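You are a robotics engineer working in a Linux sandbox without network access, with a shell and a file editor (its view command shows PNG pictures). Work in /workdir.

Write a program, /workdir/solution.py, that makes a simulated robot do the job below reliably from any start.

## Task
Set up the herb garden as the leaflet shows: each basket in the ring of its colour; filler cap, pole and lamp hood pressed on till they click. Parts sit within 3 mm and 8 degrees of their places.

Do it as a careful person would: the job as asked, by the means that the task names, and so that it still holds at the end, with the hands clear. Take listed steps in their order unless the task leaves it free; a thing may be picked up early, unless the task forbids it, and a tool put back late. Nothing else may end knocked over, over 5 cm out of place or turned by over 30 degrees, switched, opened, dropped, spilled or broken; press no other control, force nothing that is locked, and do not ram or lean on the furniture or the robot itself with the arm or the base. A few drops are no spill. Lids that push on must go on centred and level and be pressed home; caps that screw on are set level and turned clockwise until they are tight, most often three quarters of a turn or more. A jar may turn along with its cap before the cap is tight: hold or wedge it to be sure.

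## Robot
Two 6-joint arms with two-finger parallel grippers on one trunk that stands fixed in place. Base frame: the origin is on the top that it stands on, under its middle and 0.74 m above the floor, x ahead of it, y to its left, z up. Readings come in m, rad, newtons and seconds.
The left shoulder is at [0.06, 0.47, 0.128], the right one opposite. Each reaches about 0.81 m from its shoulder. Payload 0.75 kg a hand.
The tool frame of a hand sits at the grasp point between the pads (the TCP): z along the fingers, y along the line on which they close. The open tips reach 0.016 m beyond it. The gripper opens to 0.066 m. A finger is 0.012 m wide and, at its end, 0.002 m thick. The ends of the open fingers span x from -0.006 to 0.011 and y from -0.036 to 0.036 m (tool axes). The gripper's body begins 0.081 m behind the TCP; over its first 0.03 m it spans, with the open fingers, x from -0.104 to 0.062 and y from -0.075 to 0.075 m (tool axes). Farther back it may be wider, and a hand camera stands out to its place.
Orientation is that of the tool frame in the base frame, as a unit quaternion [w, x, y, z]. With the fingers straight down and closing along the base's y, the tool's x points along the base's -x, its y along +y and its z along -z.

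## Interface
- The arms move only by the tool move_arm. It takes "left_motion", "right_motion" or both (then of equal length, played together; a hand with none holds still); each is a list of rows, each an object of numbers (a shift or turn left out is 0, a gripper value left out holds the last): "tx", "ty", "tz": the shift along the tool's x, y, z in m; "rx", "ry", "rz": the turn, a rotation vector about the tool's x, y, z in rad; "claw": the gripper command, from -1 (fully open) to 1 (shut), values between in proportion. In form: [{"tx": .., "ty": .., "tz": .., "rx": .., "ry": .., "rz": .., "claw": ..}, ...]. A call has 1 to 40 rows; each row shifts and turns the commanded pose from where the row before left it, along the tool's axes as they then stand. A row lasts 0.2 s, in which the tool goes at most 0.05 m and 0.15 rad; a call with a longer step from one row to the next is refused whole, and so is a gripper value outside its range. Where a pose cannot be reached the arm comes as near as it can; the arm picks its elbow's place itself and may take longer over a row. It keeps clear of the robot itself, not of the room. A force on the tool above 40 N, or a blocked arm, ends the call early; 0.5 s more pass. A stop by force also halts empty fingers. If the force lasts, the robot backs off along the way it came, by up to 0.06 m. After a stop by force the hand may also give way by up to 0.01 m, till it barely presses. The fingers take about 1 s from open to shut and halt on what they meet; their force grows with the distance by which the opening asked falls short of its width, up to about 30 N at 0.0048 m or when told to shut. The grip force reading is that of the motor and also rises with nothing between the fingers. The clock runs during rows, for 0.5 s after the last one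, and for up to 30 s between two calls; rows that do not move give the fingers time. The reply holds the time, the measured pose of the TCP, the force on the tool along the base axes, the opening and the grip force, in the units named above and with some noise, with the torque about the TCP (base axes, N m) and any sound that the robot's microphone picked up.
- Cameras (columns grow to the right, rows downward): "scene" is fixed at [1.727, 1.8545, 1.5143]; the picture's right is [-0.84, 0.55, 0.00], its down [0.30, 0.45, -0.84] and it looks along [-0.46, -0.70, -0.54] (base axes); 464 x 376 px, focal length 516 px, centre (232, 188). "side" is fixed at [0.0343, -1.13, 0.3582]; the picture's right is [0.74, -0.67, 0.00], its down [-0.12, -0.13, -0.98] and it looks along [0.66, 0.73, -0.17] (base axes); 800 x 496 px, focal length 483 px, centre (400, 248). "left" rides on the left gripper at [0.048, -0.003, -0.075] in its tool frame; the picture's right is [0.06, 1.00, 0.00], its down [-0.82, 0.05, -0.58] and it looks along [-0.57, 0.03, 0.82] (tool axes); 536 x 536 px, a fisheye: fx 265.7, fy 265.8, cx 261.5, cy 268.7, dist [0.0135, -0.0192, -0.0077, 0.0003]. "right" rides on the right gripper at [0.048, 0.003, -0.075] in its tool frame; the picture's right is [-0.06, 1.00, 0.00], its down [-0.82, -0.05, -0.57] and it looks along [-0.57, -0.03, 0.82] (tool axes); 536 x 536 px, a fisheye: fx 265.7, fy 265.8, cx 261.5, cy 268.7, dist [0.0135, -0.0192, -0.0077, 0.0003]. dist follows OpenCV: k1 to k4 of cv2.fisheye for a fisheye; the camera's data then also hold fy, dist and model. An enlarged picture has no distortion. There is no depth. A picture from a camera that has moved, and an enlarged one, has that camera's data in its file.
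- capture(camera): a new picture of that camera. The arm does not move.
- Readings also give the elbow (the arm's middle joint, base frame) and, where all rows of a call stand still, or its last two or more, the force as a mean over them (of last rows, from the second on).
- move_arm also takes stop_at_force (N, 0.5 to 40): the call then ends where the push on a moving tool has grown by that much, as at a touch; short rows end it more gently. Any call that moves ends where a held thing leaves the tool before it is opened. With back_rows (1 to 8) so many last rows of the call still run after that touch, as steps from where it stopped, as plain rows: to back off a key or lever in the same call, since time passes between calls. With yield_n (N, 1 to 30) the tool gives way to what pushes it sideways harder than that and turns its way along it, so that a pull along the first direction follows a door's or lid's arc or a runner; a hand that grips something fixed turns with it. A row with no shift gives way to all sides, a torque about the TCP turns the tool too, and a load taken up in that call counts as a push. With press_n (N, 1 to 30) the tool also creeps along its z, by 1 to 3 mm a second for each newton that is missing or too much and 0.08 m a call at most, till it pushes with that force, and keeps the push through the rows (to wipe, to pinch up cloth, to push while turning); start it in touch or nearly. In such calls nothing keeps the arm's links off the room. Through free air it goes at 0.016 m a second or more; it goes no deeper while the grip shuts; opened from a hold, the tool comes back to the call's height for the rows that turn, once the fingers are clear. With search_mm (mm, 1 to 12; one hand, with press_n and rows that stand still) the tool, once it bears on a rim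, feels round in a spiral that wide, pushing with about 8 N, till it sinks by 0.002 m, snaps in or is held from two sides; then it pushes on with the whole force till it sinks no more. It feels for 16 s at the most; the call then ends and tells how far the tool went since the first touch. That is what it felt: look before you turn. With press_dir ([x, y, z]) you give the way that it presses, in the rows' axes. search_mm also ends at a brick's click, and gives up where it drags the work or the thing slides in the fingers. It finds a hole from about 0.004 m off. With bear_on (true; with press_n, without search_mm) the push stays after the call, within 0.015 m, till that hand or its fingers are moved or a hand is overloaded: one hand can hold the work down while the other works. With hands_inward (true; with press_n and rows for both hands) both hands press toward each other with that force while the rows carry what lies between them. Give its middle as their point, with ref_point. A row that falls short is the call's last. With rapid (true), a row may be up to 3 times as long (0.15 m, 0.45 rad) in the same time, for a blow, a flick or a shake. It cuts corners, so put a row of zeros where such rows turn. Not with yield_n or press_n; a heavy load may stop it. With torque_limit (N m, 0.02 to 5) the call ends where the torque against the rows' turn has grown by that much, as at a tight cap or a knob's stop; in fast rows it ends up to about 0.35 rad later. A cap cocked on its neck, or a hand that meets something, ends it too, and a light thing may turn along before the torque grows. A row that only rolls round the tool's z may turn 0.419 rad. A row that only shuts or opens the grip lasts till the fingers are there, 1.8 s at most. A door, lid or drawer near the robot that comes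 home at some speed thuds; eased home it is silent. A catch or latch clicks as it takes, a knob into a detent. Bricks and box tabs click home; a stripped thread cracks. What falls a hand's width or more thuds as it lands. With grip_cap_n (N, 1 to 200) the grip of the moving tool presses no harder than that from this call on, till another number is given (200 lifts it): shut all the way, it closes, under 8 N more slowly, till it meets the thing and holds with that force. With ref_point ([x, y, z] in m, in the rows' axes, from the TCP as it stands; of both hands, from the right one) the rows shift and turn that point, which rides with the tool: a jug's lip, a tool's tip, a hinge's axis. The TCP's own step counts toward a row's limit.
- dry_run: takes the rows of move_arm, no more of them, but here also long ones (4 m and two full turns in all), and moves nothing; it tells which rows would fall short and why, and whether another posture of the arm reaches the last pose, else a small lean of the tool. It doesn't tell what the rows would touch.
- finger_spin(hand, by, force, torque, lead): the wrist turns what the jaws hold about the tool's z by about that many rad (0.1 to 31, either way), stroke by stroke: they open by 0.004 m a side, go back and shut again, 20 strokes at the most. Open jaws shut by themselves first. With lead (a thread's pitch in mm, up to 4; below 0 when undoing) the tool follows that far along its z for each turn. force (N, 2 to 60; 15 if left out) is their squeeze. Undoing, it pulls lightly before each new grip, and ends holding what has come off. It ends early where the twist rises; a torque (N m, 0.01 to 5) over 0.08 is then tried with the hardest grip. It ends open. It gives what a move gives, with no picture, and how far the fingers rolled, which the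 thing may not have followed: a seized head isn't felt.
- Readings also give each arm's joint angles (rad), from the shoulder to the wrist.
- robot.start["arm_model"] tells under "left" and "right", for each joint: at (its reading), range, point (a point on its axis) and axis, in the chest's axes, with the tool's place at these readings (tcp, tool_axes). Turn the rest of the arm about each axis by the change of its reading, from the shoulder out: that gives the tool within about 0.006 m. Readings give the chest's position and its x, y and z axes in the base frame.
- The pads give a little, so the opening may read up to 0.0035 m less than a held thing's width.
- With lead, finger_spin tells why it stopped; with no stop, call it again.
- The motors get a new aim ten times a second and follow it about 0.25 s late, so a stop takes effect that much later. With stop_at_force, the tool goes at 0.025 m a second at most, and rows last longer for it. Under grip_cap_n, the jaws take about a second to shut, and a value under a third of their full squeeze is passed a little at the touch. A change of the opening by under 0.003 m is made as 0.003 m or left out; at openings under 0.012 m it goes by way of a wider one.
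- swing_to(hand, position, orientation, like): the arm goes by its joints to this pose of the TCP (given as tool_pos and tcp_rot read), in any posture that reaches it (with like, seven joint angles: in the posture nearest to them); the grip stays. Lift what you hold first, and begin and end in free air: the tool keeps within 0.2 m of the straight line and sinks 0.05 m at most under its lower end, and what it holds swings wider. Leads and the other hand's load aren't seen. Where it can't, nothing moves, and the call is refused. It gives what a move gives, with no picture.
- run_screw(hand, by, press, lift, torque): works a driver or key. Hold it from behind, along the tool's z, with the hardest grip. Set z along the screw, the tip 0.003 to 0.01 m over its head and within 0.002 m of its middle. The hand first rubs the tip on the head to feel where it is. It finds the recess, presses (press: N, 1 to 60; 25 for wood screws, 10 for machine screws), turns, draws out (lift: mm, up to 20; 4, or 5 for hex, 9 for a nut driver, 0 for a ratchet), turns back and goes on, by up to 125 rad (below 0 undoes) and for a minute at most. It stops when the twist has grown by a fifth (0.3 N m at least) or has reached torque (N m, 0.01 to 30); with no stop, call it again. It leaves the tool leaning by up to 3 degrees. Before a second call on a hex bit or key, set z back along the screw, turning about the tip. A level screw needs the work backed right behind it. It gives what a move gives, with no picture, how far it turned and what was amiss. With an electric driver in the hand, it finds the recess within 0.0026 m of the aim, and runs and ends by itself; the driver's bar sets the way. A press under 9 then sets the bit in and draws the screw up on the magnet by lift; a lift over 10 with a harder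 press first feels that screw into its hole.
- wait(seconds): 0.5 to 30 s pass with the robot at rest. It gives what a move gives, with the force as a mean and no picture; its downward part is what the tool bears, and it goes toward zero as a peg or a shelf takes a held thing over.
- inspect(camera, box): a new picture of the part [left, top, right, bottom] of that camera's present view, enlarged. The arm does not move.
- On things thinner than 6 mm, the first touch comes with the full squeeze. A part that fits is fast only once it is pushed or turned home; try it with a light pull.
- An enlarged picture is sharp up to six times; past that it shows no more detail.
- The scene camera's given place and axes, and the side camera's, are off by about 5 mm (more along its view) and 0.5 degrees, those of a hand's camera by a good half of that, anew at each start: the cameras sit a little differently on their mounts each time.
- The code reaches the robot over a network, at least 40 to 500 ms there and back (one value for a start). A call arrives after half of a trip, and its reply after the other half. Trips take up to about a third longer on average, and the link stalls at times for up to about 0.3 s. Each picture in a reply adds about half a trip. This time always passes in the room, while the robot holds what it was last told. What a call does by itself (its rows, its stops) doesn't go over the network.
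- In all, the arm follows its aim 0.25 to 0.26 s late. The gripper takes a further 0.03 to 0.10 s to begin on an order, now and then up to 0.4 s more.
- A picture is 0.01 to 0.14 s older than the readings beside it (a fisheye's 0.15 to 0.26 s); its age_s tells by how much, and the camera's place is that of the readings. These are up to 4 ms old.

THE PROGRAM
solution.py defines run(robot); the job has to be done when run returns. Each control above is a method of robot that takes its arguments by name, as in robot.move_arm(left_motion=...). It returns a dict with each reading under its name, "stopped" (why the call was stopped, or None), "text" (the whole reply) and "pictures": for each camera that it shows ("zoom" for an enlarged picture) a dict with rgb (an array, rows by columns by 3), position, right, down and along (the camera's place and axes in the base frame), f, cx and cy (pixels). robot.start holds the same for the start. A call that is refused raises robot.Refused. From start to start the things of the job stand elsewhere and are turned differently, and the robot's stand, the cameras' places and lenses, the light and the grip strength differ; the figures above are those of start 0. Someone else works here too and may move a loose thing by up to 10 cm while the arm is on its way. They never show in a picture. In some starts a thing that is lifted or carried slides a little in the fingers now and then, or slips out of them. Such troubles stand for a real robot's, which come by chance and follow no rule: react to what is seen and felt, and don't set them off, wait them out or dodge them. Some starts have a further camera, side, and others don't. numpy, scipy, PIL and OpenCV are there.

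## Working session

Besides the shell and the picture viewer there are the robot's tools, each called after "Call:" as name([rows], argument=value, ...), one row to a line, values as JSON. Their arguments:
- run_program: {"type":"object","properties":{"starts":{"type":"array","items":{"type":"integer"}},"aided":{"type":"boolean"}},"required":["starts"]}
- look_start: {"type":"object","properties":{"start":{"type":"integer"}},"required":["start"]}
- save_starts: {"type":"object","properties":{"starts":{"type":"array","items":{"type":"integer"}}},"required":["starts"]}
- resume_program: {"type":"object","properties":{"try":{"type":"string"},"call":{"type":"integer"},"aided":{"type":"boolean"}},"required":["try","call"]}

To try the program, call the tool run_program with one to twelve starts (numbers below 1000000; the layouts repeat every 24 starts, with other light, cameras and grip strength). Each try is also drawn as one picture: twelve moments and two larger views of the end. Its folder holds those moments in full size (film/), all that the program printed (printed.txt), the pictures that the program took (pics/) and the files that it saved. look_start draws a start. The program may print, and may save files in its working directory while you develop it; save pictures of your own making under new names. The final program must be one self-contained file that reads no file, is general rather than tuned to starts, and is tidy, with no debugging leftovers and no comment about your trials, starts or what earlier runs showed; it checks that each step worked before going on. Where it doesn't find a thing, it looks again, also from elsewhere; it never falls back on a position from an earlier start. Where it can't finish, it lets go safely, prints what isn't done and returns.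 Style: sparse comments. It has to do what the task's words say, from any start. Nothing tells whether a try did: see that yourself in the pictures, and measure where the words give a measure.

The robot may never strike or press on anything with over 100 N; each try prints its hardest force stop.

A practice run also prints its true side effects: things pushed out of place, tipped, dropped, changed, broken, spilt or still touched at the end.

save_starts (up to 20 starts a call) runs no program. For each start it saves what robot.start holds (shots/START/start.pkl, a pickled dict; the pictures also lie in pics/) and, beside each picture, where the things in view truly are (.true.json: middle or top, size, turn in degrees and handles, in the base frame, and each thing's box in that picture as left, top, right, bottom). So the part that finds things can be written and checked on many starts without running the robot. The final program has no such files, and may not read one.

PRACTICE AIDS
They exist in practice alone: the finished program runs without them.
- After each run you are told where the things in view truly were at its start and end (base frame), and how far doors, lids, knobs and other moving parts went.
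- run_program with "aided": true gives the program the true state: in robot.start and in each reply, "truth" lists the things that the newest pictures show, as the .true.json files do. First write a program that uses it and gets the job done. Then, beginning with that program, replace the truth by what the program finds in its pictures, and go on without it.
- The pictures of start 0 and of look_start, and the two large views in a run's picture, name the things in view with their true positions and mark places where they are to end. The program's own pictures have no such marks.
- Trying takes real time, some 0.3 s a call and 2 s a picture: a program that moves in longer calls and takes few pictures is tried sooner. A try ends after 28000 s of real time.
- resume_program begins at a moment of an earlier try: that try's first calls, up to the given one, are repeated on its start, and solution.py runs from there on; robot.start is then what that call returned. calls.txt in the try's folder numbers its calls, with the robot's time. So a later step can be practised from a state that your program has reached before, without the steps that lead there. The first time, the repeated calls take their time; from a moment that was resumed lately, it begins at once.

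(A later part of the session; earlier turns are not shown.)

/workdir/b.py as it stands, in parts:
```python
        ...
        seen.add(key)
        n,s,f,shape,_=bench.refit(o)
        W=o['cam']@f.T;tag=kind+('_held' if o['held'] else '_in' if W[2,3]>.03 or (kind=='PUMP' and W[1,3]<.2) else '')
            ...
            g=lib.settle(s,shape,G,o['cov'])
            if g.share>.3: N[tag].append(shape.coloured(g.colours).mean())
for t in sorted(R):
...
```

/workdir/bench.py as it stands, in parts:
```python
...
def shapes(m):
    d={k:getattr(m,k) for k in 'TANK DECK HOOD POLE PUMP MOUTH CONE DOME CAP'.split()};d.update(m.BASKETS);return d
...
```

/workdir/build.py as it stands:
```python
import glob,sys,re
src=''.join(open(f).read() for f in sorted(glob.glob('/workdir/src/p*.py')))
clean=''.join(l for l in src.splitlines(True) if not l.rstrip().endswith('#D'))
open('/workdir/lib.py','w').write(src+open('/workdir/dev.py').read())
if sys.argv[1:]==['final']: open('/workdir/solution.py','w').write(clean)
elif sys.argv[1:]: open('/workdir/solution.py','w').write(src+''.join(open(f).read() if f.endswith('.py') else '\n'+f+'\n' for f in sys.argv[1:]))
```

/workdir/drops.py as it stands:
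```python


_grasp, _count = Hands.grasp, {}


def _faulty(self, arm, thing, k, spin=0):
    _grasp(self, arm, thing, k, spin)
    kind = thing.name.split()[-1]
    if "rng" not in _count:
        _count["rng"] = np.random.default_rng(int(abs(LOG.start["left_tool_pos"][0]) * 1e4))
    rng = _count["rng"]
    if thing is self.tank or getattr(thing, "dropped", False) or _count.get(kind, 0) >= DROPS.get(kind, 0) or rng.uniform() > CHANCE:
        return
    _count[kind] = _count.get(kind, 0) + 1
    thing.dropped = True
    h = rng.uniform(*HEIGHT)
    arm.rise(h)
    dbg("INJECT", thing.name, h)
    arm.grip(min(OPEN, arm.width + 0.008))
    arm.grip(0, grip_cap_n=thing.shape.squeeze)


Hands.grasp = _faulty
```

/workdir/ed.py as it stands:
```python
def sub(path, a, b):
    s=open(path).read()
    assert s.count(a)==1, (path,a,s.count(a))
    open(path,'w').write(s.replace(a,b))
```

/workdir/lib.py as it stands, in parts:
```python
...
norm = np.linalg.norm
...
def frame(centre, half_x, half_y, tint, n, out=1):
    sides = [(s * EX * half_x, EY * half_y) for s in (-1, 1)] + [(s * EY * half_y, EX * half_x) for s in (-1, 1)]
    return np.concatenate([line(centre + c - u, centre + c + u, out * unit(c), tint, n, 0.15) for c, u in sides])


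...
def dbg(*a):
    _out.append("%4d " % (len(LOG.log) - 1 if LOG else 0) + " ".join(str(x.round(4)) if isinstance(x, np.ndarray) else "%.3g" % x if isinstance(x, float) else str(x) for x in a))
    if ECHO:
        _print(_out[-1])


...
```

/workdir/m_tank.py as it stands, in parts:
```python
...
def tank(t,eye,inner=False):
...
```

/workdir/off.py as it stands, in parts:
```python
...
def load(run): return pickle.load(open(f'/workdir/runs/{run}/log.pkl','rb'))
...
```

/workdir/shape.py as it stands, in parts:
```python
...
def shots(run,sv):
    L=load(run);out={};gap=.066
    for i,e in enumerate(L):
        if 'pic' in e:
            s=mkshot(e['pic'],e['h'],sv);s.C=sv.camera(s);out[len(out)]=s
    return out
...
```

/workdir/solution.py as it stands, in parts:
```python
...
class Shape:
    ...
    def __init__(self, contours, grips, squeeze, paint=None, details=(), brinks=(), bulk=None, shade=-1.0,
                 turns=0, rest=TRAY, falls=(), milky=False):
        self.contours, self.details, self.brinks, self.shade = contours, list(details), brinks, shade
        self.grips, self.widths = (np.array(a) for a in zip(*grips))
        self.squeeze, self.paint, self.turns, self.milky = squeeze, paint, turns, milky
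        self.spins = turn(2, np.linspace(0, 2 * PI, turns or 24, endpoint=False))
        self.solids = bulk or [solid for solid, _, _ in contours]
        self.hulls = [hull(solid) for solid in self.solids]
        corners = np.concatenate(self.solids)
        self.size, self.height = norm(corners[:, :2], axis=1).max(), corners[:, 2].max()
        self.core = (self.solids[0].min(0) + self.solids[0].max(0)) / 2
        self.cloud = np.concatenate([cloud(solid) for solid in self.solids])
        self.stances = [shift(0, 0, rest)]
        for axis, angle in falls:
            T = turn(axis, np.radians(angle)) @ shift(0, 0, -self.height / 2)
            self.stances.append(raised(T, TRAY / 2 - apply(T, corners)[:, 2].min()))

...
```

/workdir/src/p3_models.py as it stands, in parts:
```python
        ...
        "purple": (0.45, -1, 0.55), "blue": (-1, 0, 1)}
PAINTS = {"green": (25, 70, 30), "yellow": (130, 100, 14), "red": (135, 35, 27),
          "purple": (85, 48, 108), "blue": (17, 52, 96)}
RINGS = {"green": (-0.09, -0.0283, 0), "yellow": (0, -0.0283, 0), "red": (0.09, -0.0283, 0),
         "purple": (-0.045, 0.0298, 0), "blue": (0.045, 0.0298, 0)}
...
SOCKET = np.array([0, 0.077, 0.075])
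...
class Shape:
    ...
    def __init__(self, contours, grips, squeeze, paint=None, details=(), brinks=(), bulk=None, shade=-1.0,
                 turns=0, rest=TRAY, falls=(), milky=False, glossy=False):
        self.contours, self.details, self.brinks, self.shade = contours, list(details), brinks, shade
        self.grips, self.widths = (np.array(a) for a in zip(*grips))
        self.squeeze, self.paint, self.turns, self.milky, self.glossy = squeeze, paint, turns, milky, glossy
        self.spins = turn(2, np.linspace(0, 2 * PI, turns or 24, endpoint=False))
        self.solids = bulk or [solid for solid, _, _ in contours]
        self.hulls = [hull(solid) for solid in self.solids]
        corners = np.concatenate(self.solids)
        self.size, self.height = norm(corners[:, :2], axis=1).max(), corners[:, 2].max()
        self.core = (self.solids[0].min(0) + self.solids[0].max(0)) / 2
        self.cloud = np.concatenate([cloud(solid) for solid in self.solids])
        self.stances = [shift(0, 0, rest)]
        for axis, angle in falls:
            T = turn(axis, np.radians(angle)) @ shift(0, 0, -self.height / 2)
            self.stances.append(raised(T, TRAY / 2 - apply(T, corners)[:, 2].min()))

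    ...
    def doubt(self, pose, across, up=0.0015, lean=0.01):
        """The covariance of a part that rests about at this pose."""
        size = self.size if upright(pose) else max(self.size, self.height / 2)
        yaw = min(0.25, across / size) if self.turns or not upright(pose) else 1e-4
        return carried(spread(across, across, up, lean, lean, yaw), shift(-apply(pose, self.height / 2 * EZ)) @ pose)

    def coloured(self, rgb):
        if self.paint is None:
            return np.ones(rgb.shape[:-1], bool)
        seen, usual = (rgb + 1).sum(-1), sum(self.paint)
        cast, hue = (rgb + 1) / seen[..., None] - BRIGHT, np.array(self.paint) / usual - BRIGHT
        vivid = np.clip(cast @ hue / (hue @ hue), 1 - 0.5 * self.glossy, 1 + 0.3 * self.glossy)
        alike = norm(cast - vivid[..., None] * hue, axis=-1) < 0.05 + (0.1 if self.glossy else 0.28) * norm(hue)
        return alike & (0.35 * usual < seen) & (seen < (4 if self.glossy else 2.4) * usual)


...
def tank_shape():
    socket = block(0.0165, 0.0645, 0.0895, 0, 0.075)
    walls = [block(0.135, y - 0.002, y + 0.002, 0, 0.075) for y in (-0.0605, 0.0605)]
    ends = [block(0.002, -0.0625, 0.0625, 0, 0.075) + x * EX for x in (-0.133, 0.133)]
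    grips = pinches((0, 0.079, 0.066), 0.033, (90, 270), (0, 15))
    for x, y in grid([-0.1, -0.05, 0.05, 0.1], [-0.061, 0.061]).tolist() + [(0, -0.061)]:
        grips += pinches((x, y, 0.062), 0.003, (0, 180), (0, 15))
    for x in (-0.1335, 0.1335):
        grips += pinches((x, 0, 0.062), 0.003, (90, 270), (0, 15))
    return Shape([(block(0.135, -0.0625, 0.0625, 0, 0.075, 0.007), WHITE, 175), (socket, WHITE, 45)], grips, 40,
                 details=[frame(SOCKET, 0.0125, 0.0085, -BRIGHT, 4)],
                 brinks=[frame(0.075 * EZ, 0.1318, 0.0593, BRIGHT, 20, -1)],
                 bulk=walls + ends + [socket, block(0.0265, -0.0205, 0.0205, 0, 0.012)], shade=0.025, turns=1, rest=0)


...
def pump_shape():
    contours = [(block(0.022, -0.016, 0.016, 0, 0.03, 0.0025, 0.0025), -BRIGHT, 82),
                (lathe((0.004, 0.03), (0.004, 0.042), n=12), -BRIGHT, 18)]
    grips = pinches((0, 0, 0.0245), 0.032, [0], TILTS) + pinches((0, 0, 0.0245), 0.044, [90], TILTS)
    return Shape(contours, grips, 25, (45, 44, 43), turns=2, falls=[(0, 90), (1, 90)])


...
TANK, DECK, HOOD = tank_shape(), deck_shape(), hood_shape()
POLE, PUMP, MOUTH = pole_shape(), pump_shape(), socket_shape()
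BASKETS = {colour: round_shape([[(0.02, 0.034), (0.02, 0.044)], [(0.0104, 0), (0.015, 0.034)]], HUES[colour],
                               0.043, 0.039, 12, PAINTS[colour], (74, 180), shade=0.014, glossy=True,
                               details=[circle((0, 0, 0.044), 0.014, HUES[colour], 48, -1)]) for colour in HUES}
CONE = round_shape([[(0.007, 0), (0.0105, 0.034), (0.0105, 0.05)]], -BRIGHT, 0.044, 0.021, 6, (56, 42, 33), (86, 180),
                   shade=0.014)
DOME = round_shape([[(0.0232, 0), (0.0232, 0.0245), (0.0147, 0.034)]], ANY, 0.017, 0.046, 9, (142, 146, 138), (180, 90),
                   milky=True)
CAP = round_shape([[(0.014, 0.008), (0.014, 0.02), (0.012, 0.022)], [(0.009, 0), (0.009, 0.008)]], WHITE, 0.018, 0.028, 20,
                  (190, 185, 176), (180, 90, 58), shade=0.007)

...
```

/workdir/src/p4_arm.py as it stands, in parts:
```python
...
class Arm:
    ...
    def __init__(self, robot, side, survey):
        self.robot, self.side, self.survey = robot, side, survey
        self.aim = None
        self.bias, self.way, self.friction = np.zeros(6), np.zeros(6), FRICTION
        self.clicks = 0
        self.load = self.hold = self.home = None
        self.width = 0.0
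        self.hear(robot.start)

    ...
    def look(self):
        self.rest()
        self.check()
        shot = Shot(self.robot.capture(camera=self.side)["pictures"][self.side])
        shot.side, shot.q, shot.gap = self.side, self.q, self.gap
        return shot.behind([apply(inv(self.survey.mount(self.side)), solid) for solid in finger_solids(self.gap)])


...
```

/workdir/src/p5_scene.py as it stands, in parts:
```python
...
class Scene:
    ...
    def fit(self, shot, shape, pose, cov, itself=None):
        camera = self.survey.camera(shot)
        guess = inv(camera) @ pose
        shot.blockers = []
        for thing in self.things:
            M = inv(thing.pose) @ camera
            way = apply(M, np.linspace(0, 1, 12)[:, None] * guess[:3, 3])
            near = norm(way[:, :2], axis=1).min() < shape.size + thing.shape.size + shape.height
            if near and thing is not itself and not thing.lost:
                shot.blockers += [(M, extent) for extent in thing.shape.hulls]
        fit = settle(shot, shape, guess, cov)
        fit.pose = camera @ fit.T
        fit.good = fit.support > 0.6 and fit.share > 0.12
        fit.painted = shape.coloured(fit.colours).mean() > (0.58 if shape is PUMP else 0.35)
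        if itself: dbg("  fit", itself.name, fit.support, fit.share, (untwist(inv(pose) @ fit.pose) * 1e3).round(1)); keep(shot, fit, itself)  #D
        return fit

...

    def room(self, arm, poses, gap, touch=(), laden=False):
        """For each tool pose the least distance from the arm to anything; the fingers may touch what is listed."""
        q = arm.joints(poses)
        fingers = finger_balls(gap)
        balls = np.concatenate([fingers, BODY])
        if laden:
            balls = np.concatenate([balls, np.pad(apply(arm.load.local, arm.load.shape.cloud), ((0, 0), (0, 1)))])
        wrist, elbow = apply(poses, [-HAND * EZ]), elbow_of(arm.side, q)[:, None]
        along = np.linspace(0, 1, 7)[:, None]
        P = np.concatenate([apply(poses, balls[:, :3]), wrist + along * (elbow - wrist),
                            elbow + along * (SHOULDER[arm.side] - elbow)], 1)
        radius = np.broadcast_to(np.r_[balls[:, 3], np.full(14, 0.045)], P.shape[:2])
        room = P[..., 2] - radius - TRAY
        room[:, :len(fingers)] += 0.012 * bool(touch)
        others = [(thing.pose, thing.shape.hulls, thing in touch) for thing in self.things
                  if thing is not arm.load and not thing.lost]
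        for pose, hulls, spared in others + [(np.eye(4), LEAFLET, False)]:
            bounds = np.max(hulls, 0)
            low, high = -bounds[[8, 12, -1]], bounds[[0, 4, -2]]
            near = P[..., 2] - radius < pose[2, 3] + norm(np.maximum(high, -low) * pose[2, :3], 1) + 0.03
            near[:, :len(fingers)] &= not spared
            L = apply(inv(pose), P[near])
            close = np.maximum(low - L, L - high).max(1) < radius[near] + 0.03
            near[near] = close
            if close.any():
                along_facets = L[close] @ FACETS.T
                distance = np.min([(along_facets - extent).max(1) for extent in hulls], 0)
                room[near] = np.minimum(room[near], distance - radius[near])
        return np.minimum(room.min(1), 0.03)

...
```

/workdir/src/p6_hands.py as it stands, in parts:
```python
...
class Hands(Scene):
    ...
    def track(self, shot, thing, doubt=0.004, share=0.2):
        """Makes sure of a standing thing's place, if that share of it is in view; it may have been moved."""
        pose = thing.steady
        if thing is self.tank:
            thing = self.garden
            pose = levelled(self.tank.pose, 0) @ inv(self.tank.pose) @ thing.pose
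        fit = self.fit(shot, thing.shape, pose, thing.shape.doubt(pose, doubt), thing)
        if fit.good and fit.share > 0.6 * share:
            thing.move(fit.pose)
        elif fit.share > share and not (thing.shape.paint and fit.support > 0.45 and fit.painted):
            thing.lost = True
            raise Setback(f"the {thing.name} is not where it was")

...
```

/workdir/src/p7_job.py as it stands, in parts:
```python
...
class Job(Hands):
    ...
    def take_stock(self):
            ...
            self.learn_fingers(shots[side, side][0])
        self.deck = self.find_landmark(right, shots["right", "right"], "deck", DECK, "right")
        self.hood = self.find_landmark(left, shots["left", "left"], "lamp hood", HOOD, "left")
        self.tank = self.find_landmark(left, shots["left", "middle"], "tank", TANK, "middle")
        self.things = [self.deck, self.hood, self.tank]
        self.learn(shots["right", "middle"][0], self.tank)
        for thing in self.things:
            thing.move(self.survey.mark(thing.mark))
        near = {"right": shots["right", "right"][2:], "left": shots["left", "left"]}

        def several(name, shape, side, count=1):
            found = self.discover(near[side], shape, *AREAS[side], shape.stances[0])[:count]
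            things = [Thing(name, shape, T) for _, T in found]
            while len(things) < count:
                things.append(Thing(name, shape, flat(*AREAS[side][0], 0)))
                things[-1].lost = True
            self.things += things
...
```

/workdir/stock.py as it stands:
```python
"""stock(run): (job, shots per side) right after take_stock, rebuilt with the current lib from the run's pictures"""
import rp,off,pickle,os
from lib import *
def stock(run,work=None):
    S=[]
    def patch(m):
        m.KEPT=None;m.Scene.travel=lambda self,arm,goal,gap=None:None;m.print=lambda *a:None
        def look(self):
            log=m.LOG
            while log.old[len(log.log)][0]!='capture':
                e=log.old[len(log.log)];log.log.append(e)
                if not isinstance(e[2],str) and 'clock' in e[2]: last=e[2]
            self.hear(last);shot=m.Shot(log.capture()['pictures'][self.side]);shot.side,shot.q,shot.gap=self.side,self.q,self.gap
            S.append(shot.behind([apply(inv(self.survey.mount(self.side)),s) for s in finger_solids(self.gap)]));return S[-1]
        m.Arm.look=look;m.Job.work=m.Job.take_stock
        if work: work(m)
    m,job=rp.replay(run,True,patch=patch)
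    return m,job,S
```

```bash
cd /workdir && export OMP_NUM_THREADS=1 && cat > a.py <<'E'
from ed import sub
sub('src/p3_models.py','''        vivid = np.clip(cast @ hue / (hue @ hue), 1 - 0.5 * self.glossy, 1 + 0.3 * self.glossy)
        alike = norm(cast - vivid[..., None] * hue, axis=-1) < 0.05 + (0.1 if self.glossy else 0.28) * norm(hue)
        return alike & (0.35 * usual < seen) & (seen < (4 if self.glossy else 2.4) * usual)
''','''        vivid = np.clip(cast @ hue / (hue @ hue), 0.7, 1.7)
        alike = norm(cast - vivid[..., None] * hue, axis=-1) < 0.03 + 7 / usual + 0.1 * norm(hue)
        return alike & (0.25 * usual < seen) & (seen < 2.2 * usual)
''')
sub('src/p3_models.py',', milky=False, glossy=False):',', milky=False):')
sub('src/p3_models.py','self.squeeze, self.paint, self.turns, self.milky, self.glossy = squeeze, paint, turns, milky, glossy','self.squeeze, self.paint, self.turns, self.milky = squeeze, paint, turns, milky')
sub('src/p3_models.py',' glossy=True,','')
sub('src/p3_models.py','''{"green": (25, 70, 30), "yellow": (130, 100, 14), "red": (135, 35, 27),
          "purple": (85, 48, 108), "blue": (17, 52, 96)}''','''{"green": (67, 139, 71), "yellow": (206, 167, 49), "red": (168, 63, 51),
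          "purple": (126, 80, 143), "blue": (57, 106, 165)}''')
sub('src/p3_models.py','(45, 44, 43)','(51, 48, 44)')
sub('src/p3_models.py','(56, 42, 33)','(67, 51, 38)')
sub('src/p3_models.py','(142, 146, 138)','(142, 141, 127)')
sub('src/p3_models.py','(190, 185, 176)','(218, 210, 196)')
sub('src/p3_models.py','''grips, 40,
                 details=[frame(SOCKET''','''grips, 40,
                 (208, 200, 189), details=[frame(SOCKET''')
sub('src/p4_arm.py','''        self.width = 0.0
''','''        self.width, self.gain = 0.0, np.ones(3)
''')
sub('src/p4_arm.py','''        shot.side, shot.q, shot.gap = self.side, self.q, self.gap
''','''        shot.side, shot.q, shot.gap = self.side, self.q, self.gap
        shot.rgb *= self.gain
''')
sub('src/p5_scene.py','''    def room(self''','''    def balance(self, arm, shots, thing):
        """Evens out a camera's colour cast and brightness by a thing of known colour."""
        fits = [self.fit(shot, thing.shape, thing.pose, thing.shape.doubt(thing.pose, 0.003), thing) for shot in shots]
        colours = [fit.colours for fit in fits if fit.good]
        if colours:
            arm.gain = np.clip(thing.shape.paint / np.median(np.concatenate(colours), 0), 0.75, 1.4)
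            dbg("  gain", arm.gain)  #D
            for shot in shots:
                shot.rgb *= arm.gain

    def room(self''')
sub('src/p7_job.py','''        near = {"right"''','''        for side, arm in self.arms.items():
            self.balance(arm, shots[side, side] + shots[side, "middle"], self.tank)
        near = {"right"''')
sub('src/p6_hands.py','not (thing.shape.paint and fit.support > 0.45 and fit.painted)','not (thing.shape.size < 0.05 and thing.shape.paint and fit.support > 0.45 and fit.painted)')
E
python3 a.py; python3 build.py; cat > a.py <<'E'
import pickle,numpy as np,collections,glob,lib,bench
np.set_printoptions(linewidth=200,suppress=True,precision=2)
D={k:v for f in sorted(glob.glob('/tmp/c?.pkl')) for k,v in pickle.load(open(f,'rb')).items()}
C=collections.defaultdict(list);G=pickle.load(open('/tmp/gains.pkl','rb'))
for run,rows in D.items():
    for r in rows:
        if (r[0]=='left')==(r[2] in('PUMP','DOME','CAP','POLE','HOOD','TANK')): C[r[2]].append(r[3]*G[run,r[0]])
S=bench.shapes(lib)
for k,cs in C.items():
    if S[k].paint is None: continue
    a=[S[k].coloured(c).mean() for c in cs]
    print(k,len(cs),np.percentile(a,[0,2,10,50]),'others',{o:v for o in C if o!=k and (v:=round(float(np.percentile([S[k].coloured(c).mean() for c in C[o]],90)),2))>.15})
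E
python3 a.py; sed -i 's/^        n,s,f,shape,_=bench.refit(o)/        n,s,f,shape,_=bench.refit(o);f.colours=f.colours*GA[run,s.side]/; s/^rng=/GA=pickle.load(open("\/tmp\/gains.pkl","rb"));rng=/; s/shape.coloured(g.colours)/shape.coloured(g.colours*GA[run,s.side])/' b.py; python3 b.py | sed 's/rgb.*\]\] //'
```

```text
green 136 [0.69 0.81 0.93 0.99] others {'DECK': 0.31}
yellow 140 [1. 1. 1. 1.] others {'DECK': 0.31, 'CONE': 0.24, 'POLE': 0.22}
red 138 [1. 1. 1. 1.] others {'DECK': 0.31}
CONE 649 [0.83 0.98 1.   1.  ] others {'PUMP': 1.0, 'DOME': 0.18, 'POLE': 0.67, 'CAP': 0.21}
blue 136 [0.74 0.89 0.98 1.  ] others {'DECK': 0.23}
purple 97 [0.75 0.88 0.95 1.  ] others {'DECK': 0.3}
TANK 149 [0.79 0.84 0.96 1.  ] others {'HOOD': 1.0, 'PUMP': 0.68, 'DOME': 1.0, 'POLE': 0.57, 'CAP': 1.0}
PUMP 112 [0.95 0.96 0.99 1.  ] others {'CONE': 0.97, 'POLE': 0.49, 'CAP': 0.17}
DOME 792 [0.86 1.   1.   1.  ] others {'HOOD': 1.0, 'TANK': 1.0, 'PUMP': 1.0, 'POLE': 0.84, 'CAP': 1.0}
CAP 106 [1. 1. 1. 1.] others {'HOOD': 1.0, 'TANK': 1.0, 'PUMP': 0.6, 'DOME': 1.0, 'POLE': 0.61}
84 0.36 0.67
89 0.33 0.03
92 0.35 1.0
98 0.84 1.0
102 0.5 0.4
106 0.77 0.17
110 0.66 0.21
BASKET       n= 231 coloured p0,2,10,50 [0.51 0.68 0.77 1.  ] neg p50,90 [0.17 0.38]
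BASKET_held  n= 148 coloured p0,2,10,50 [0.47 0.54 0.72 0.88] neg p50,90 [0. 0.]
BASKET_in    n=  91 coloured p0,2,10,50 [0.94 0.94 0.98 1.  ] neg p50,90 [0.23 0.36]
CAP          n=  25 coloured p0,2,10,50 [1. 1. 1. 1.] neg p50,90 [0.3 1. ]
CAP_held     n=  20 coloured p0,2,10,50 [1. 1. 1. 1.] neg p50,90 [0. 0.]
CAP_in       n=  14 coloured p0,2,10,50 [1. 1. 1. 1.] neg p50,90 [0.76 0.82]
CONE         n= 206 coloured p0,2,10,50 [0.91 0.99 1.   1.  ] neg p50,90 [0.68 1.  ]
CONE_held    n= 138 coloured p0,2,10,50 [0.75 0.82 0.96 1.  ] neg p50,90 [0. 0.]
CONE_in      n=  94 coloured p0,2,10,50 [0.91 0.97 1.   1.  ] neg p50,90 [0.12 0.64]
DOME         n= 106 coloured p0,2,10,50 [0.89 1.   1.   1.  ] neg p50,90 [0.96 1.  ]
DOME_held    n= 126 coloured p0,2,10,50 [0.62 0.68 0.82 1.  ] neg p50,90 [0. 0.]
DOME_in      n=  49 coloured p0,2,10,50 [0.54 0.56 0.68 0.96] neg p50,90 [0.68 0.86]
PUMP         n=  23 coloured p0,2,10,50 [1. 1. 1. 1.] neg p50,90 [0.45 0.8 ]
PUMP_held    n=  35 coloured p0,2,10,50 [0.82 0.83 0.89 1.  ] neg p50,90 [0. 0.]
PUMP_in      n=  10 coloured p0,2,10,50 [0.72 0.73 0.74 0.88] neg p50,90 [0.31 0.41]
```

```bash
cd /workdir && export OMP_NUM_THREADS=1 && cat > a.py <<'E'
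from ed import sub
sub('src/p3_models.py','''(208, 200, 189), details=[frame(SOCKET''','''details=[frame(SOCKET''')
sub('src/p3_models.py','''RINGS = {''','''TANK_PAINT = np.array([208, 200, 189])
RINGS = {''')
sub('src/p5_scene.py','''    def balance(self, arm, shots, thing):
        """Evens out a camera's colour cast and brightness by a thing of known colour."""
        fits = [self.fit(shot, thing.shape, thing.pose, thing.shape.doubt(thing.pose, 0.003), thing) for shot in shots]''','''    def balance(self, arm, shots, tank):
        """Evens out a camera's colour cast and brightness by the white of the tank."""
        fits = [self.fit(shot, TANK, tank.pose, TANK.doubt(tank.pose, 0.003), tank) for shot in shots]''')
sub('src/p5_scene.py','thing.shape.paint / np.median','TANK_PAINT / np.median')
sub('src/p6_hands.py','thing.shape.size < 0.05 and thing.shape.paint and','thing.shape.paint and')
sub('src/p5_scene.py','(0.58 if shape is PUMP else 0.35)','0.5')
E
python3 a.py; python3 build.py; cat > b2.py <<'E'
import stock,sys,time,collections
for run in sys.argv[1:]:
    t=time.time()
    m,job,S=stock.stock(run)
    sc=[float(l.split()[2]) for l in m._out if ' found ' in l]
    print(run,'lost',[t.name for t in job.things if t.lost],len(sc),' '.join('%d'%(100*s) for s in sc),round(time.time()-t),flush=True)
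E
(python3 b2.py 014_start14 014_start19 013_start0 013_start1 013_start2 013_start3 015_start22 014_start13 015_start11 014_start9 > /tmp/s1.txt 2>&1 &) ; python3 b2.py 013_start4 013_start6 013_start7 013_start8 014_start20 014_start21 015_start23 014_start15 014_start12 014_start10 > /tmp/s2.txt 2>&1; sleep 15; cat /tmp/s1.txt /tmp/s2.txt
```

```text
014_start14 lost [] 18 97 89 98 83 86 98 98 97 96 93 100 94 91 91 91 90 95 91 42
014_start19 lost [] 21 96 98 98 88 90 100 100 98 96 92 73 66 66 98 95 94 91 90 88 95 94 43
013_start0 lost [] 19 94 92 93 98 88 100 98 96 92 90 68 100 97 93 93 85 84 94 97 40
013_start1 lost [] 19 97 95 100 92 89 100 100 99 95 90 68 98 94 93 92 90 84 90 90 38
013_start2 lost [] 19 96 98 96 83 95 100 100 96 88 81 100 96 95 93 91 89 87 68 97 33
013_start3 lost [] 19 97 94 97 97 93 100 100 97 97 90 100 93 92 92 92 91 92 97 66 34
015_start22 lost [] 18 95 95 88 84 87 100 100 95 91 86 100 95 91 89 86 85 96 92 37
014_start13 lost [] 20 94 98 98 93 97 100 100 98 96 90 77 99 97 95 94 93 92 94 70 89 39
015_start11 lost [] 18 97 95 98 94 94 100 100 97 97 90 100 94 94 89 89 88 90 90 39
014_start9 lost [] 18 97 98 98 97 96 100 100 98 97 94 100 93 91 90 89 88 92 92 40
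013_start4 lost [] 18 98 96 98 90 88 100 100 99 96 91 100 95 93 93 90 89 96 92 40
013_start6 lost [] 18 93 92 99 93 91 94 94 92 82 80 100 95 93 91 87 80 95 95 41
013_start7 lost [] 18 99 97 99 98 96 99 96 96 95 90 100 93 91 91 89 82 91 87 41
013_start8 lost [] 19 88 95 97 86 89 99 93 93 92 90 100 96 93 88 84 84 93 96 73 42
014_start20 lost [] 18 97 95 98 95 95 100 98 96 94 90 99 94 93 89 89 84 91 96 32
014_start21 lost [] 18 98 98 99 88 96 100 99 99 98 81 100 96 91 91 91 83 91 91 34
015_start23 lost [] 18 99 97 98 99 94 99 98 98 97 90 100 95 93 91 86 84 95 92 38
014_start15 lost [] 18 97 98 98 90 97 100 99 99 98 85 98 95 95 93 85 83 95 94 40
014_start12 lost [] 18 94 93 97 92 89 100 100 94 92 90 100 94 90 89 86 84 93 95 39
014_start10 lost [] 18 98 95 98 85 95 100 98 94 90 81 99 94 94 92 91 90 92 93 39
```

```bash
cd /workdir && python3 build.py dev.py drops.py 'DROPS, CHANCE, HEIGHT = dict(dome=1, cap=1, pole=1, hood=1), 0.6, (0.015, 0.045)' && cp solution.py old/016.py
```

```text
(no output)
```

Call:
run_program(starts=[24,25,26,27,28,29,30,31], aided=true)

```text
start 24: the program ran to its end; ended at 1528 s after 1005 calls; force stops 0; side effects: none; picture: runs/016_start24/film.png
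truly, at the start (base frame, m): herb garden tank middle [0.483, 0.097, 0.038], turned 138.0 degrees; water pump middle [0.5, 0.461, 0.025], turned -176.0 degrees; grow deck middle [0.422, -0.233, 0.018], turned 94.0 degrees; green seed basket middle [0.626, -0.22, 0.026], turned 94.0 degrees; peat cone middle [0.63, -0.277, 0.029], turned 94.0 degrees; sprouting dome middle [0.612, 0.309, 0.021], turned 92.0 degrees; yellow seed basket middle [0.555, -0.282, 0.026], turned 94.0 degrees; peat cone middle [0.583, -0.164, 0.029], turned -58.0 degrees; sprouting dome middle [0.609, 0.384, 0.021], turned 92.0 degrees; red seed basket middle [0.633, -0.335, 0.026], turned 94.0 degrees; peat cone middle [0.559, -0.34, 0.029], turned 94.0 degrees; sprouting dome middle [0.607, 0.459, 0.021], turned 92.0 degrees; purple seed basket middle [0.619, -0.104, 0.026], turned 94.0 degrees; peat cone middle [0.519, -0.237, 0.029], turned 109.0 degrees; sprouting dome middle [0.537, 0.307, 0.021], turned 92.0 degrees; blue seed basket middle [0.514, -0.172, 0.026], turned -57.0 degrees
truly, at the end (base frame, m): herb garden tank middle [0.436, 0.148, 0.038], turned -1.0 degrees; water pump middle [0.435, 0.134, 0.025], turned -1.0 degrees; grow deck middle [0.435, 0.134, 0.081], turned -1.0 degrees; green seed basket middle [0.345, 0.109, 0.067], turned 151.0 degrees; peat cone middle [0.481, 0.163, 0.073], turned 119.0 degrees; sprouting dome middle [0.346, 0.108, 0.096], turned 66.0 degrees; yellow seed basket middle [0.434, 0.106, 0.067], turned -180.0 degrees; peat cone middle [0.526, 0.104, 0.073], turned -31.0 degrees; sprouting dome middle [0.607, 0.465, 0.021], turned -143.0 degrees; red seed basket middle [0.525, 0.104, 0.067], turned 92.0 degrees; peat cone middle [0.39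, 0.165, 0.073], turned 121.0 degrees; sprouting dome middle [0.526, 0.104, 0.096], turned 50.0 degrees; purple seed basket middle [0.39, 0.165, 0.067], turned 115.0 degrees; peat cone middle [0.344, 0.11, 0.073], turned 133.0 degrees; sprouting dome middle [0.436, 0.105, 0.096], turned 59.0 degrees; blue seed basket middle [0.481, 0.163, 0.067], turned -16.0 degrees
Trying again: the dome has slipped out.
Trying again: the dome is not where it was.
Trying again: the dome lies badly in the fingers.
Trying again: the dome lies badly in the fingers.
Trying again: the dome lies badly in the fingers.
Trying again: the dome lies badly in the fingers.
Trying again: the dome lies badly in the fingers.
Trying again: the dome lies badly in the fingers.
Trying again: the left hand does not get to its place.
Trying again: the dome lies badly in the fingers.
Trying again: the dome lies badly in the fingers.
Stopped: too many setbacks with the domes. Not done: domes, filler cap, pole, lamp hood.
cpu 140 calls 1006

start 25: the program ran to its end; ended at 1216 s after 992 calls; force stops 0; side effects: none; picture: runs/016_start25/film.png
truly, at the start (base frame, m): herb garden tank middle [0.502, 0.09, 0.038], turned 147.0 degrees; water pump middle [0.536, 0.472, 0.025], turned 86.0 degrees; grow deck middle [0.405, -0.225, 0.018], turned 90.0 degrees; green seed basket middle [0.61, -0.225, 0.026], turned 90.0 degrees; peat cone middle [0.644, -0.292, 0.029], turned 67.0 degrees; sprouting dome middle [0.6, 0.322, 0.021], turned 86.0 degrees; yellow seed basket middle [0.535, -0.283, 0.026], turned 90.0 degrees; peat cone middle [0.61, -0.167, 0.029], turned 90.0 degrees; sprouting dome middle [0.606, 0.396, 0.021], turned 86.0 degrees; red seed basket middle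 [0.61, -0.341, 0.026], turned 90.0 degrees; peat cone middle [0.535, -0.341, 0.029], turned 90.0 degrees; sprouting dome middle [0.614, 0.461, 0.021], turned -113.0 degrees; purple seed basket middle [0.61, -0.109, 0.026], turned 90.0 degrees; peat cone middle [0.535, -0.225, 0.029], turned 90.0 degrees; sprouting dome middle [0.497, 0.321, 0.021], turned 90.0 degrees; blue seed basket middle [0.535, -0.167, 0.026], turned 90.0 degrees
truly, at the end (base frame, m): herb garden tank middle [0.434, 0.147, 0.038], turned 0.0 degrees; water pump middle [0.434, 0.133, 0.025], turned 0.0 degrees; grow deck middle [0.435, 0.134, 0.081], turned 0.0 degrees; green seed basket middle [0.344, 0.105, 0.067], turned 116.0 degrees; peat cone middle [0.524, 0.105, 0.073], turned 121.0 degrees; sprouting dome middle [0.389, 0.164, 0.096], turned 44.0 degrees; yellow seed basket middle [0.435, 0.107, 0.067], turned 104.0 degrees; peat cone middle [0.436, 0.106, 0.073], turned 98.0 degrees; sprouting dome middle [0.48, 0.164, 0.096], turned 5.0 degrees; red seed basket middle [0.524, 0.106, 0.067], turned 118.0 degrees; peat cone middle [0.39, 0.164, 0.073], turned 119.0 degrees; sprouting dome middle [0.344, 0.106, 0.096], turned -157.0 degrees; purple seed basket middle [0.39, 0.165, 0.067], turned 162.0 degrees; peat cone middle [0.345, 0.104, 0.073], turned 116.0 degrees; sprouting dome middle [0.435, 0.106, 0.096], turned 66.0 degrees; blue seed basket middle [0.48, 0.163, 0.067], turned 64.0 degrees
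Trying again: the right arm was stopped: stopped in row 4 (right hand): the held thing left the tool; the commanded pose is now the measured one.
Trying again: the dome has slipped out.
Trying again: the lamp hood has slipped out.
cpu 99 calls 993

start 26: the program ran to its end; ended at 1585 s after 1210 calls; force stops 0; side effects: none; picture: runs/016_start26/film.png
truly, at the start (base frame, m): herb garden tank middle [0.502, 0.111, 0.038], turned -174.0 degrees; water pump middle [0.512, 0.448, 0.025], turned 175.0 degrees; grow deck middle [0.415, -0.226, 0.018], turned 91.0 degrees; green seed basket middle [0.62, -0.222, 0.026], turned 91.0 degrees; peat cone middle [0.605, -0.292, 0.029], turned 121.0 degrees; sprouting dome middle [0.618, 0.302, 0.021], turned 92.0 degrees; yellow seed basket middle [0.546, -0.281, 0.026], turned 91.0 degrees; peat cone middle [0.589, -0.157, 0.029], turned 44.0 degrees; sprouting dome middle [0.616, 0.377, 0.021], turned 92.0 degrees; red seed basket middle [0.595, -0.337, 0.026], turned 175.0 degrees; peat cone middle [0.547, -0.339, 0.029], turned 91.0 degrees; sprouting dome middle [0.613, 0.452, 0.021], turned 92.0 degrees; purple seed basket middle [0.618, -0.106, 0.026], turned 91.0 degrees; peat cone middle [0.545, -0.223, 0.029], turned 91.0 degrees; sprouting dome middle [0.553, 0.303, 0.021], turned 84.0 degrees; blue seed basket middle [0.518, -0.162, 0.026], turned -60.0 degrees
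truly, at the end (base frame, m): herb garden tank middle [0.428, 0.143, 0.038], turned 0.0 degrees; water pump middle [0.427, 0.129, 0.025], turned 0.0 degrees; grow deck middle [0.428, 0.129, 0.081], turned -1.0 degrees; green seed basket middle [0.339, 0.101, 0.067], turned 135.0 degrees; peat cone middle [0.428, 0.1, 0.073], turned 150.0 degrees; sprouting dome middle [0.384, 0.159, 0.096], turned 66.0 degrees; yellow seed basket middle [0.427, 0.101, 0.067], turned 150.0 degrees; peat cone middle [0.519, 0.101, 0.073], turned 49.0 degrees; sprouting dome middle [0.519, 0.101, 0.096], turned 52.0 degrees; red seed basket middle [0.519, 0.1, 0.067], turned -155.0 degrees; peat cone middle [0.383, 0.159, 0.073], turned 120.0 degrees; sprouting dome middle [0.34, 0.101, 0.096], turned 51.0 degrees; purple seed basket middle [0.383, 0.159, 0.067], turned 100.0 degrees; peat cone middle [0.339, 0.102, 0.073], turned 125.0 degrees; sprouting dome middle [0.427, 0.1, 0.096], turned 80.0 degrees; blue seed basket middle [0.473, 0.158, 0.067], turned -16.0 degrees
Trying again: the tank is not where it was.
Trying again: the dome has slipped out.
Trying again: the filler cap has slipped out.
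Trying again: the filler cap does not go in.
Trying again: the filler cap does not sit right.
cpu 141 calls 1211

start 27: the program ran to its end; ended at 1256 s after 1040 calls; force stops 0; side effects: none; picture: runs/016_start27/film.png
truly, at the start (base frame, m): herb garden tank middle [0.505, 0.134, 0.038], turned -10.0 degrees; water pump middle [0.538, 0.474, 0.025], turned 88.0 degrees; grow deck middle [0.423, -0.219, 0.018], turned 89.0 degrees; green seed basket middle [0.628, -0.222, 0.026], turned 89.0 degrees; peat cone middle [0.627, -0.28, 0.029], turned 89.0 degrees; sprouting dome middle [0.607, 0.326, 0.021], turned 88.0 degrees; yellow seed basket middle [0.552, -0.279, 0.026], turned 89.0 degrees; peat cone middle [0.628, -0.164, 0.029], turned 89.0 degrees; sprouting dome middle [0.61, 0.401, 0.021], turned 88.0 degrees; red seed basket middle [0.626, -0.338, 0.026], turned 89.0 degrees; peat cone middle [0.551, -0.337, 0.029], turned 89.0 degrees; sprouting dome middle [0.621, 0.47, 0.021], turned -71.0 degrees; purple seed basket middle [0.629, -0.106, 0.026], turned 89.0 degrees; peat cone middle [0.553, -0.221, 0.029], turned 89.0 degrees; sprouting dome middle [0.532, 0.329, 0.021], turned 88.0 degrees; blue seed basket middle [0.553, -0.163, 0.026], turned 89.0 degrees
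truly, at the end (base frame, m): herb garden tank middle [0.438, 0.144, 0.038], turned 0.0 degrees; water pump middle [0.439, 0.131, 0.025], turned 1.0 degrees; grow deck middle [0.439, 0.131, 0.081], turned 0.0 degrees; green seed basket middle [0.349, 0.103, 0.067], turned 87.0 degrees; peat cone middle [0.528, 0.103, 0.073], turned 130.0 degrees; sprouting dome middle [0.349, 0.103, 0.096], turned 60.0 degrees; yellow seed basket middle [0.439, 0.103, 0.067], turned 84.0 degrees; peat cone middle [0.395, 0.162, 0.073], turned 101.0 degrees; sprouting dome middle [0.439, 0.103, 0.096], turned 15.0 degrees; red seed basket middle [0.528, 0.103, 0.067], turned 87.0 degrees; sprouting dome middle [0.484, 0.162, 0.096], turned -113.0 degrees; purple seed basket middle [0.394, 0.161, 0.067], turned 176.0 degrees; sprouting dome middle [0.528, 0.104, 0.096], turned 54.0 degrees; blue seed basket middle [0.484, 0.162, 0.067], turned 56.0 degrees; peat cone middle [0.483, 0.163, 0.073], turned 101.0 degrees; sprouting dome middle [0.394, 0.161, 0.096], turned -118.0 degrees
Trying again: the dome has slipped out.
Trying again: the pole has slipped out.
Trying again: the lamp hood has slipped out.
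cpu 100 calls 1041

start 28: the program ran to its end; ended at 1136 s after 909 calls; force stops 0; side effects: none; picture: runs/016_start28/film.png
truly, at the start (base frame, m): herb garden tank middle [0.493, 0.112, 0.038], turned 101.0 degrees; water pump middle [0.536, 0.472, 0.025], turned 87.0 degrees; grow deck middle [0.41, -0.211, 0.018], turned 85.0 degrees; green seed basket middle [0.614, -0.228, 0.026], turned 85.0 degrees; peat cone middle [0.609, -0.285, 0.029], turned 85.0 degrees; sprouting dome middle [0.591, 0.312, 0.021], turned 11.0 degrees; yellow seed basket middle [0.535, -0.279, 0.026], turned 85.0 degrees; peat cone middle [0.57, -0.226, 0.029], turned 180.0 degrees; sprouting dome middle [0.607, 0.399, 0.021], turned 87.0 degrees; peat cone middle [0.53, -0.337, 0.029], turned 85.0 degrees; sprouting dome middle [0.623, 0.477, 0.021], turned -8.0 degrees; purple seed basket middle [0.648, -0.1, 0.026], turned 32.0 degrees; peat cone middle [0.505, -0.212, 0.029], turned -28.0 degrees; sprouting dome middle [0.529, 0.327, 0.021], turned 87.0 degrees; blue seed basket middle [0.581, -0.105, 0.026], turned -4.0 degrees; peat cone middle [0.521, -0.101, 0.029], turned -48.0 degrees
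truly, at the end (base frame, m): herb garden tank middle [0.438, 0.144, 0.038], turned 0.0 degrees; water pump middle [0.437, 0.131, 0.025], turned 0.0 degrees; grow deck middle [0.439, 0.131, 0.081], turned 0.0 degrees; green seed basket middle [0.349, 0.105, 0.067], turned 154.0 degrees; peat cone middle [0.528, 0.101, 0.073], turned 123.0 degrees; yellow seed basket middle [0.438, 0.102, 0.067], turned 84.0 degrees; peat cone middle [0.438, 0.101, 0.073], turned -160.0 degrees; sprouting dome middle [0.393, 0.162, 0.096], turned 45.0 degrees; red seed basket middle [0.529, 0.102, 0.067], turned 98.0 degrees; sprouting dome middle [0.529, 0.104, 0.096], turned -53.0 degrees; purple seed basket middle [0.394, 0.162, 0.067], turned 73.0 degrees; peat cone middle [0.393, 0.161, 0.073], turned -1.0 degrees; sprouting dome middle [0.484, 0.16, 0.096], turned 57.0 degrees; blue seed basket middle [0.484, 0.16, 0.067], turned 81.0 degrees; peat cone middle [0.483, 0.16, 0.073], turned -61.0 degrees; sprouting dome middle [0.439, 0.103, 0.096], turned -1.0 degrees
Trying again: the blue basket is not where it was.
Trying again: the filler cap has slipped out.
Trying again: the lamp hood has slipped out.
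cpu 93 calls 910

start 29: the program ran to its end; ended at 1213 s after 922 calls; force stops 0; side effects: none; picture: runs/016_start29/film.png
truly, at the start (base frame, m): herb garden tank middle [0.478, 0.076, 0.038], turned -8.0 degrees; water pump middle [0.527, 0.431, 0.025], turned 93.0 degrees; grow deck middle [0.405, -0.235, 0.018], turned 95.0 degrees; green seed basket middle [0.61, -0.219, 0.026], turned 95.0 degrees; peat cone middle [0.614, -0.277, 0.029], turned 95.0 degrees; sprouting dome middle [0.621, 0.303, 0.021], turned 179.0 degrees; yellow seed basket middle [0.512, -0.285, 0.026], turned -82.0 degrees; peat cone middle [0.636, -0.164, 0.029], turned -126.0 degrees; sprouting dome middle [0.606, 0.366, 0.021], turned 93.0 degrees; red seed basket middle [0.619, -0.335, 0.026], turned 95.0 degrees; peat cone middle [0.544, -0.341, 0.029], turned 95.0 degrees; sprouting dome middle [0.602, 0.44, 0.021], turned 93.0 degrees; purple seed basket middle [0.601, -0.103, 0.026], turned 95.0 degrees; peat cone middle [0.535, -0.225, 0.029], turned 95.0 degrees; sprouting dome middle [0.536, 0.286, 0.021], turned 93.0 degrees; blue seed basket middle [0.561, -0.162, 0.026], turned -173.0 degrees
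truly, at the end (base frame, m): herb garden tank middle [0.441, 0.142, 0.038], turned -1.0 degrees; water pump middle [0.441, 0.128, 0.025], turned -1.0 degrees; grow deck middle [0.441, 0.129, 0.081], turned -1.0 degrees; green seed basket middle [0.351, 0.101, 0.067], turned 148.0 degrees; peat cone middle [0.53, 0.1, 0.073], turned 136.0 degrees; sprouting dome middle [0.397, 0.157, 0.096], turned 156.0 degrees; yellow seed basket middle [0.442, 0.101, 0.067], turned -23.0 degrees; peat cone middle [0.486, 0.16, 0.073], turned -84.0 degrees; sprouting dome middle [0.351, 0.102, 0.096], turned 42.0 degrees; red seed basket middle [0.53, 0.1, 0.067], turned 92.0 degrees; peat cone middle [0.396, 0.158, 0.073], turned 128.0 degrees; sprouting dome middle [0.487, 0.158, 0.096], turned 49.0 degrees; purple seed basket middle [0.396, 0.158, 0.067], turned 125.0 degrees; sprouting dome middle [0.53, 0.099, 0.096], turned 71.0 degrees; blue seed basket middle [0.487, 0.159, 0.067], turned -174.0 degrees; sprouting dome middle [0.442, 0.1, 0.096], turned 54.0 degrees
Trying again: the tank is not where it was.
Trying again: the left arm was stopped: stopped in row 4 (left hand): the held thing left the tool; the commanded pose is now the measured one.
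cpu 89 calls 923

start 30: the program ran to its end; ended at 1956 s after 1170 calls; force stops 0; side effects: none; picture: runs/016_start30/film.png
truly, at the start (base frame, m): herb garden tank middle [0.523, 0.073, 0.038], turned -26.0 degrees; water pump middle [0.531, 0.445, 0.025], turned 86.0 degrees; grow deck middle [0.405, -0.225, 0.018], turned 90.0 degrees; green seed basket middle [0.61, -0.225, 0.026], turned 90.0 degrees; peat cone middle [0.56, -0.292, 0.029], turned 172.0 degrees; sprouting dome middle [0.594, 0.295, 0.021], turned 86.0 degrees; yellow seed basket middle [0.508, -0.297, 0.026], turned 0.0 degrees; peat cone middle [0.582, -0.159, 0.029], turned 58.0 degrees; sprouting dome middle [0.6, 0.37, 0.021], turned 86.0 degrees; red seed basket middle [0.61, -0.341, 0.026], turned 90.0 degrees; peat cone middle [0.502, -0.344, 0.029], turned 132.0 degrees; sprouting dome middle [0.591, 0.448, 0.021], turned -75.0 degrees; purple seed basket middle [0.61, -0.109, 0.026], turned 90.0 degrees; peat cone middle [0.501, -0.215, 0.029], turned -77.0 degrees; sprouting dome middle [0.52, 0.301, 0.021], turned 86.0 degrees; blue seed basket middle [0.535, -0.167, 0.026], turned 90.0 degrees
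truly, at the end (base frame, m): herb garden tank middle [0.436, 0.143, 0.038], turned -1.0 degrees; water pump middle [0.436, 0.129, 0.025], turned -1.0 degrees; grow deck middle [0.437, 0.129, 0.081], turned -1.0 degrees; green seed basket middle [0.347, 0.103, 0.067], turned 144.0 degrees; peat cone middle [0.392, 0.16, 0.073], turned -149.0 degrees; sprouting dome middle [0.391, 0.16, 0.096], turned 66.0 degrees; yellow seed basket middle [0.437, 0.102, 0.067], turned -1.0 degrees; peat cone middle [0.483, 0.157, 0.073], turned 89.0 degrees; sprouting dome middle [0.526, 0.101, 0.096], turned 58.0 degrees; red seed basket middle [0.526, 0.1, 0.067], turned 133.0 degrees; peat cone middle [0.346, 0.103, 0.073], turned 178.0 degrees; sprouting dome middle [0.438, 0.101, 0.096], turned -111.0 degrees; purple seed basket middle [0.392, 0.16, 0.067], turned 128.0 degrees; peat cone middle [0.437, 0.101, 0.073], turned -62.0 degrees; sprouting dome middle [0.483, 0.158, 0.096], turned 58.0 degrees; blue seed basket middle [0.482, 0.158, 0.067], turned -179.0 degrees
Trying again: the dome has slipped out.
Trying again: the filler cap has slipped out.
Trying again: the filler cap does not go in.
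Trying again: the filler cap does not sit right.
Trying again: the filler cap did not click.
Trying again: the filler cap did not click.
Trying again: the filler cap did not click.
Stopped: too many setbacks with the filler cap. Not done: filler cap, pole, lamp hood.
cpu 135 calls 1171

start 31: the program ran to its end; ended at 1248 s after 970 calls; force stops 2, the hardest at 45 N; side effects: none; picture: runs/016_start31/film.png
truly, at the start (base frame, m): herb garden tank middle [0.483, 0.097, 0.038], turned 19.0 degrees; water pump middle [0.528, 0.456, 0.025], turned 95.0 degrees; grow deck middle [0.405, -0.225, 0.018], turned 90.0 degrees; green seed basket middle [0.61, -0.225, 0.026], turned 90.0 degrees; peat cone middle [0.498, -0.215, 0.029], turned -117.0 degrees; sprouting dome middle [0.616, 0.319, 0.021], turned 95.0 degrees; yellow seed basket middle [0.535, -0.283, 0.026], turned 90.0 degrees; peat cone middle [0.61, -0.167, 0.029], turned 90.0 degrees; sprouting dome middle [0.609, 0.394, 0.021], turned 95.0 degrees; red seed basket middle [0.631, -0.313, 0.026], turned -102.0 degrees; peat cone middle [0.535, -0.341, 0.029], turned 90.0 degrees; sprouting dome middle [0.602, 0.468, 0.021], turned 95.0 degrees; purple seed basket middle [0.61, -0.109, 0.026], turned 90.0 degrees; peat cone middle [0.535, -0.225, 0.029], turned 90.0 degrees; sprouting dome middle [0.541, 0.312, 0.021], turned 95.0 degrees; blue seed basket middle [0.535, -0.167, 0.026], turned 90.0 degrees
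truly, at the end (base frame, m): herb garden tank middle [0.425, 0.141, 0.038], turned 1.0 degrees; water pump middle [0.425, 0.127, 0.025], turned 1.0 degrees; grow deck middle [0.426, 0.128, 0.081], turned 1.0 degrees; green seed basket middle [0.337, 0.097, 0.067], turned 134.0 degrees; sprouting dome middle [0.38, 0.158, 0.096], turned 64.0 degrees; yellow seed basket middle [0.427, 0.101, 0.067], turned 100.0 degrees; peat cone middle [0.517, 0.101, 0.073], turned 132.0 degrees; sprouting dome middle [0.337, 0.098, 0.096], turned 76.0 degrees; red seed basket middle [0.517, 0.102, 0.067], turned -34.0 degrees; peat cone middle [0.38, 0.157, 0.073], turned 124.0 degrees; sprouting dome middle [0.516, 0.102, 0.096], turned 32.0 degrees; purple seed basket middle [0.381, 0.157, 0.067], turned 175.0 degrees; sprouting dome middle [0.426, 0.1, 0.096], turned 78.0 degrees; blue seed basket middle [0.47, 0.159, 0.067], turned 79.0 degrees; peat cone middle [0.469, 0.158, 0.073], turned 152.0 degrees; sprouting dome middle [0.471, 0.159, 0.096], turned 62.0 degrees
Trying again: the dome has slipped out.
Trying again: the left arm was stopped: stopped in row 7 (left hand): the force on the tool passed its limit at 45 N (the readings are from after the stop); the commanded pose is now the measured one.
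cpu 84 calls 971
```

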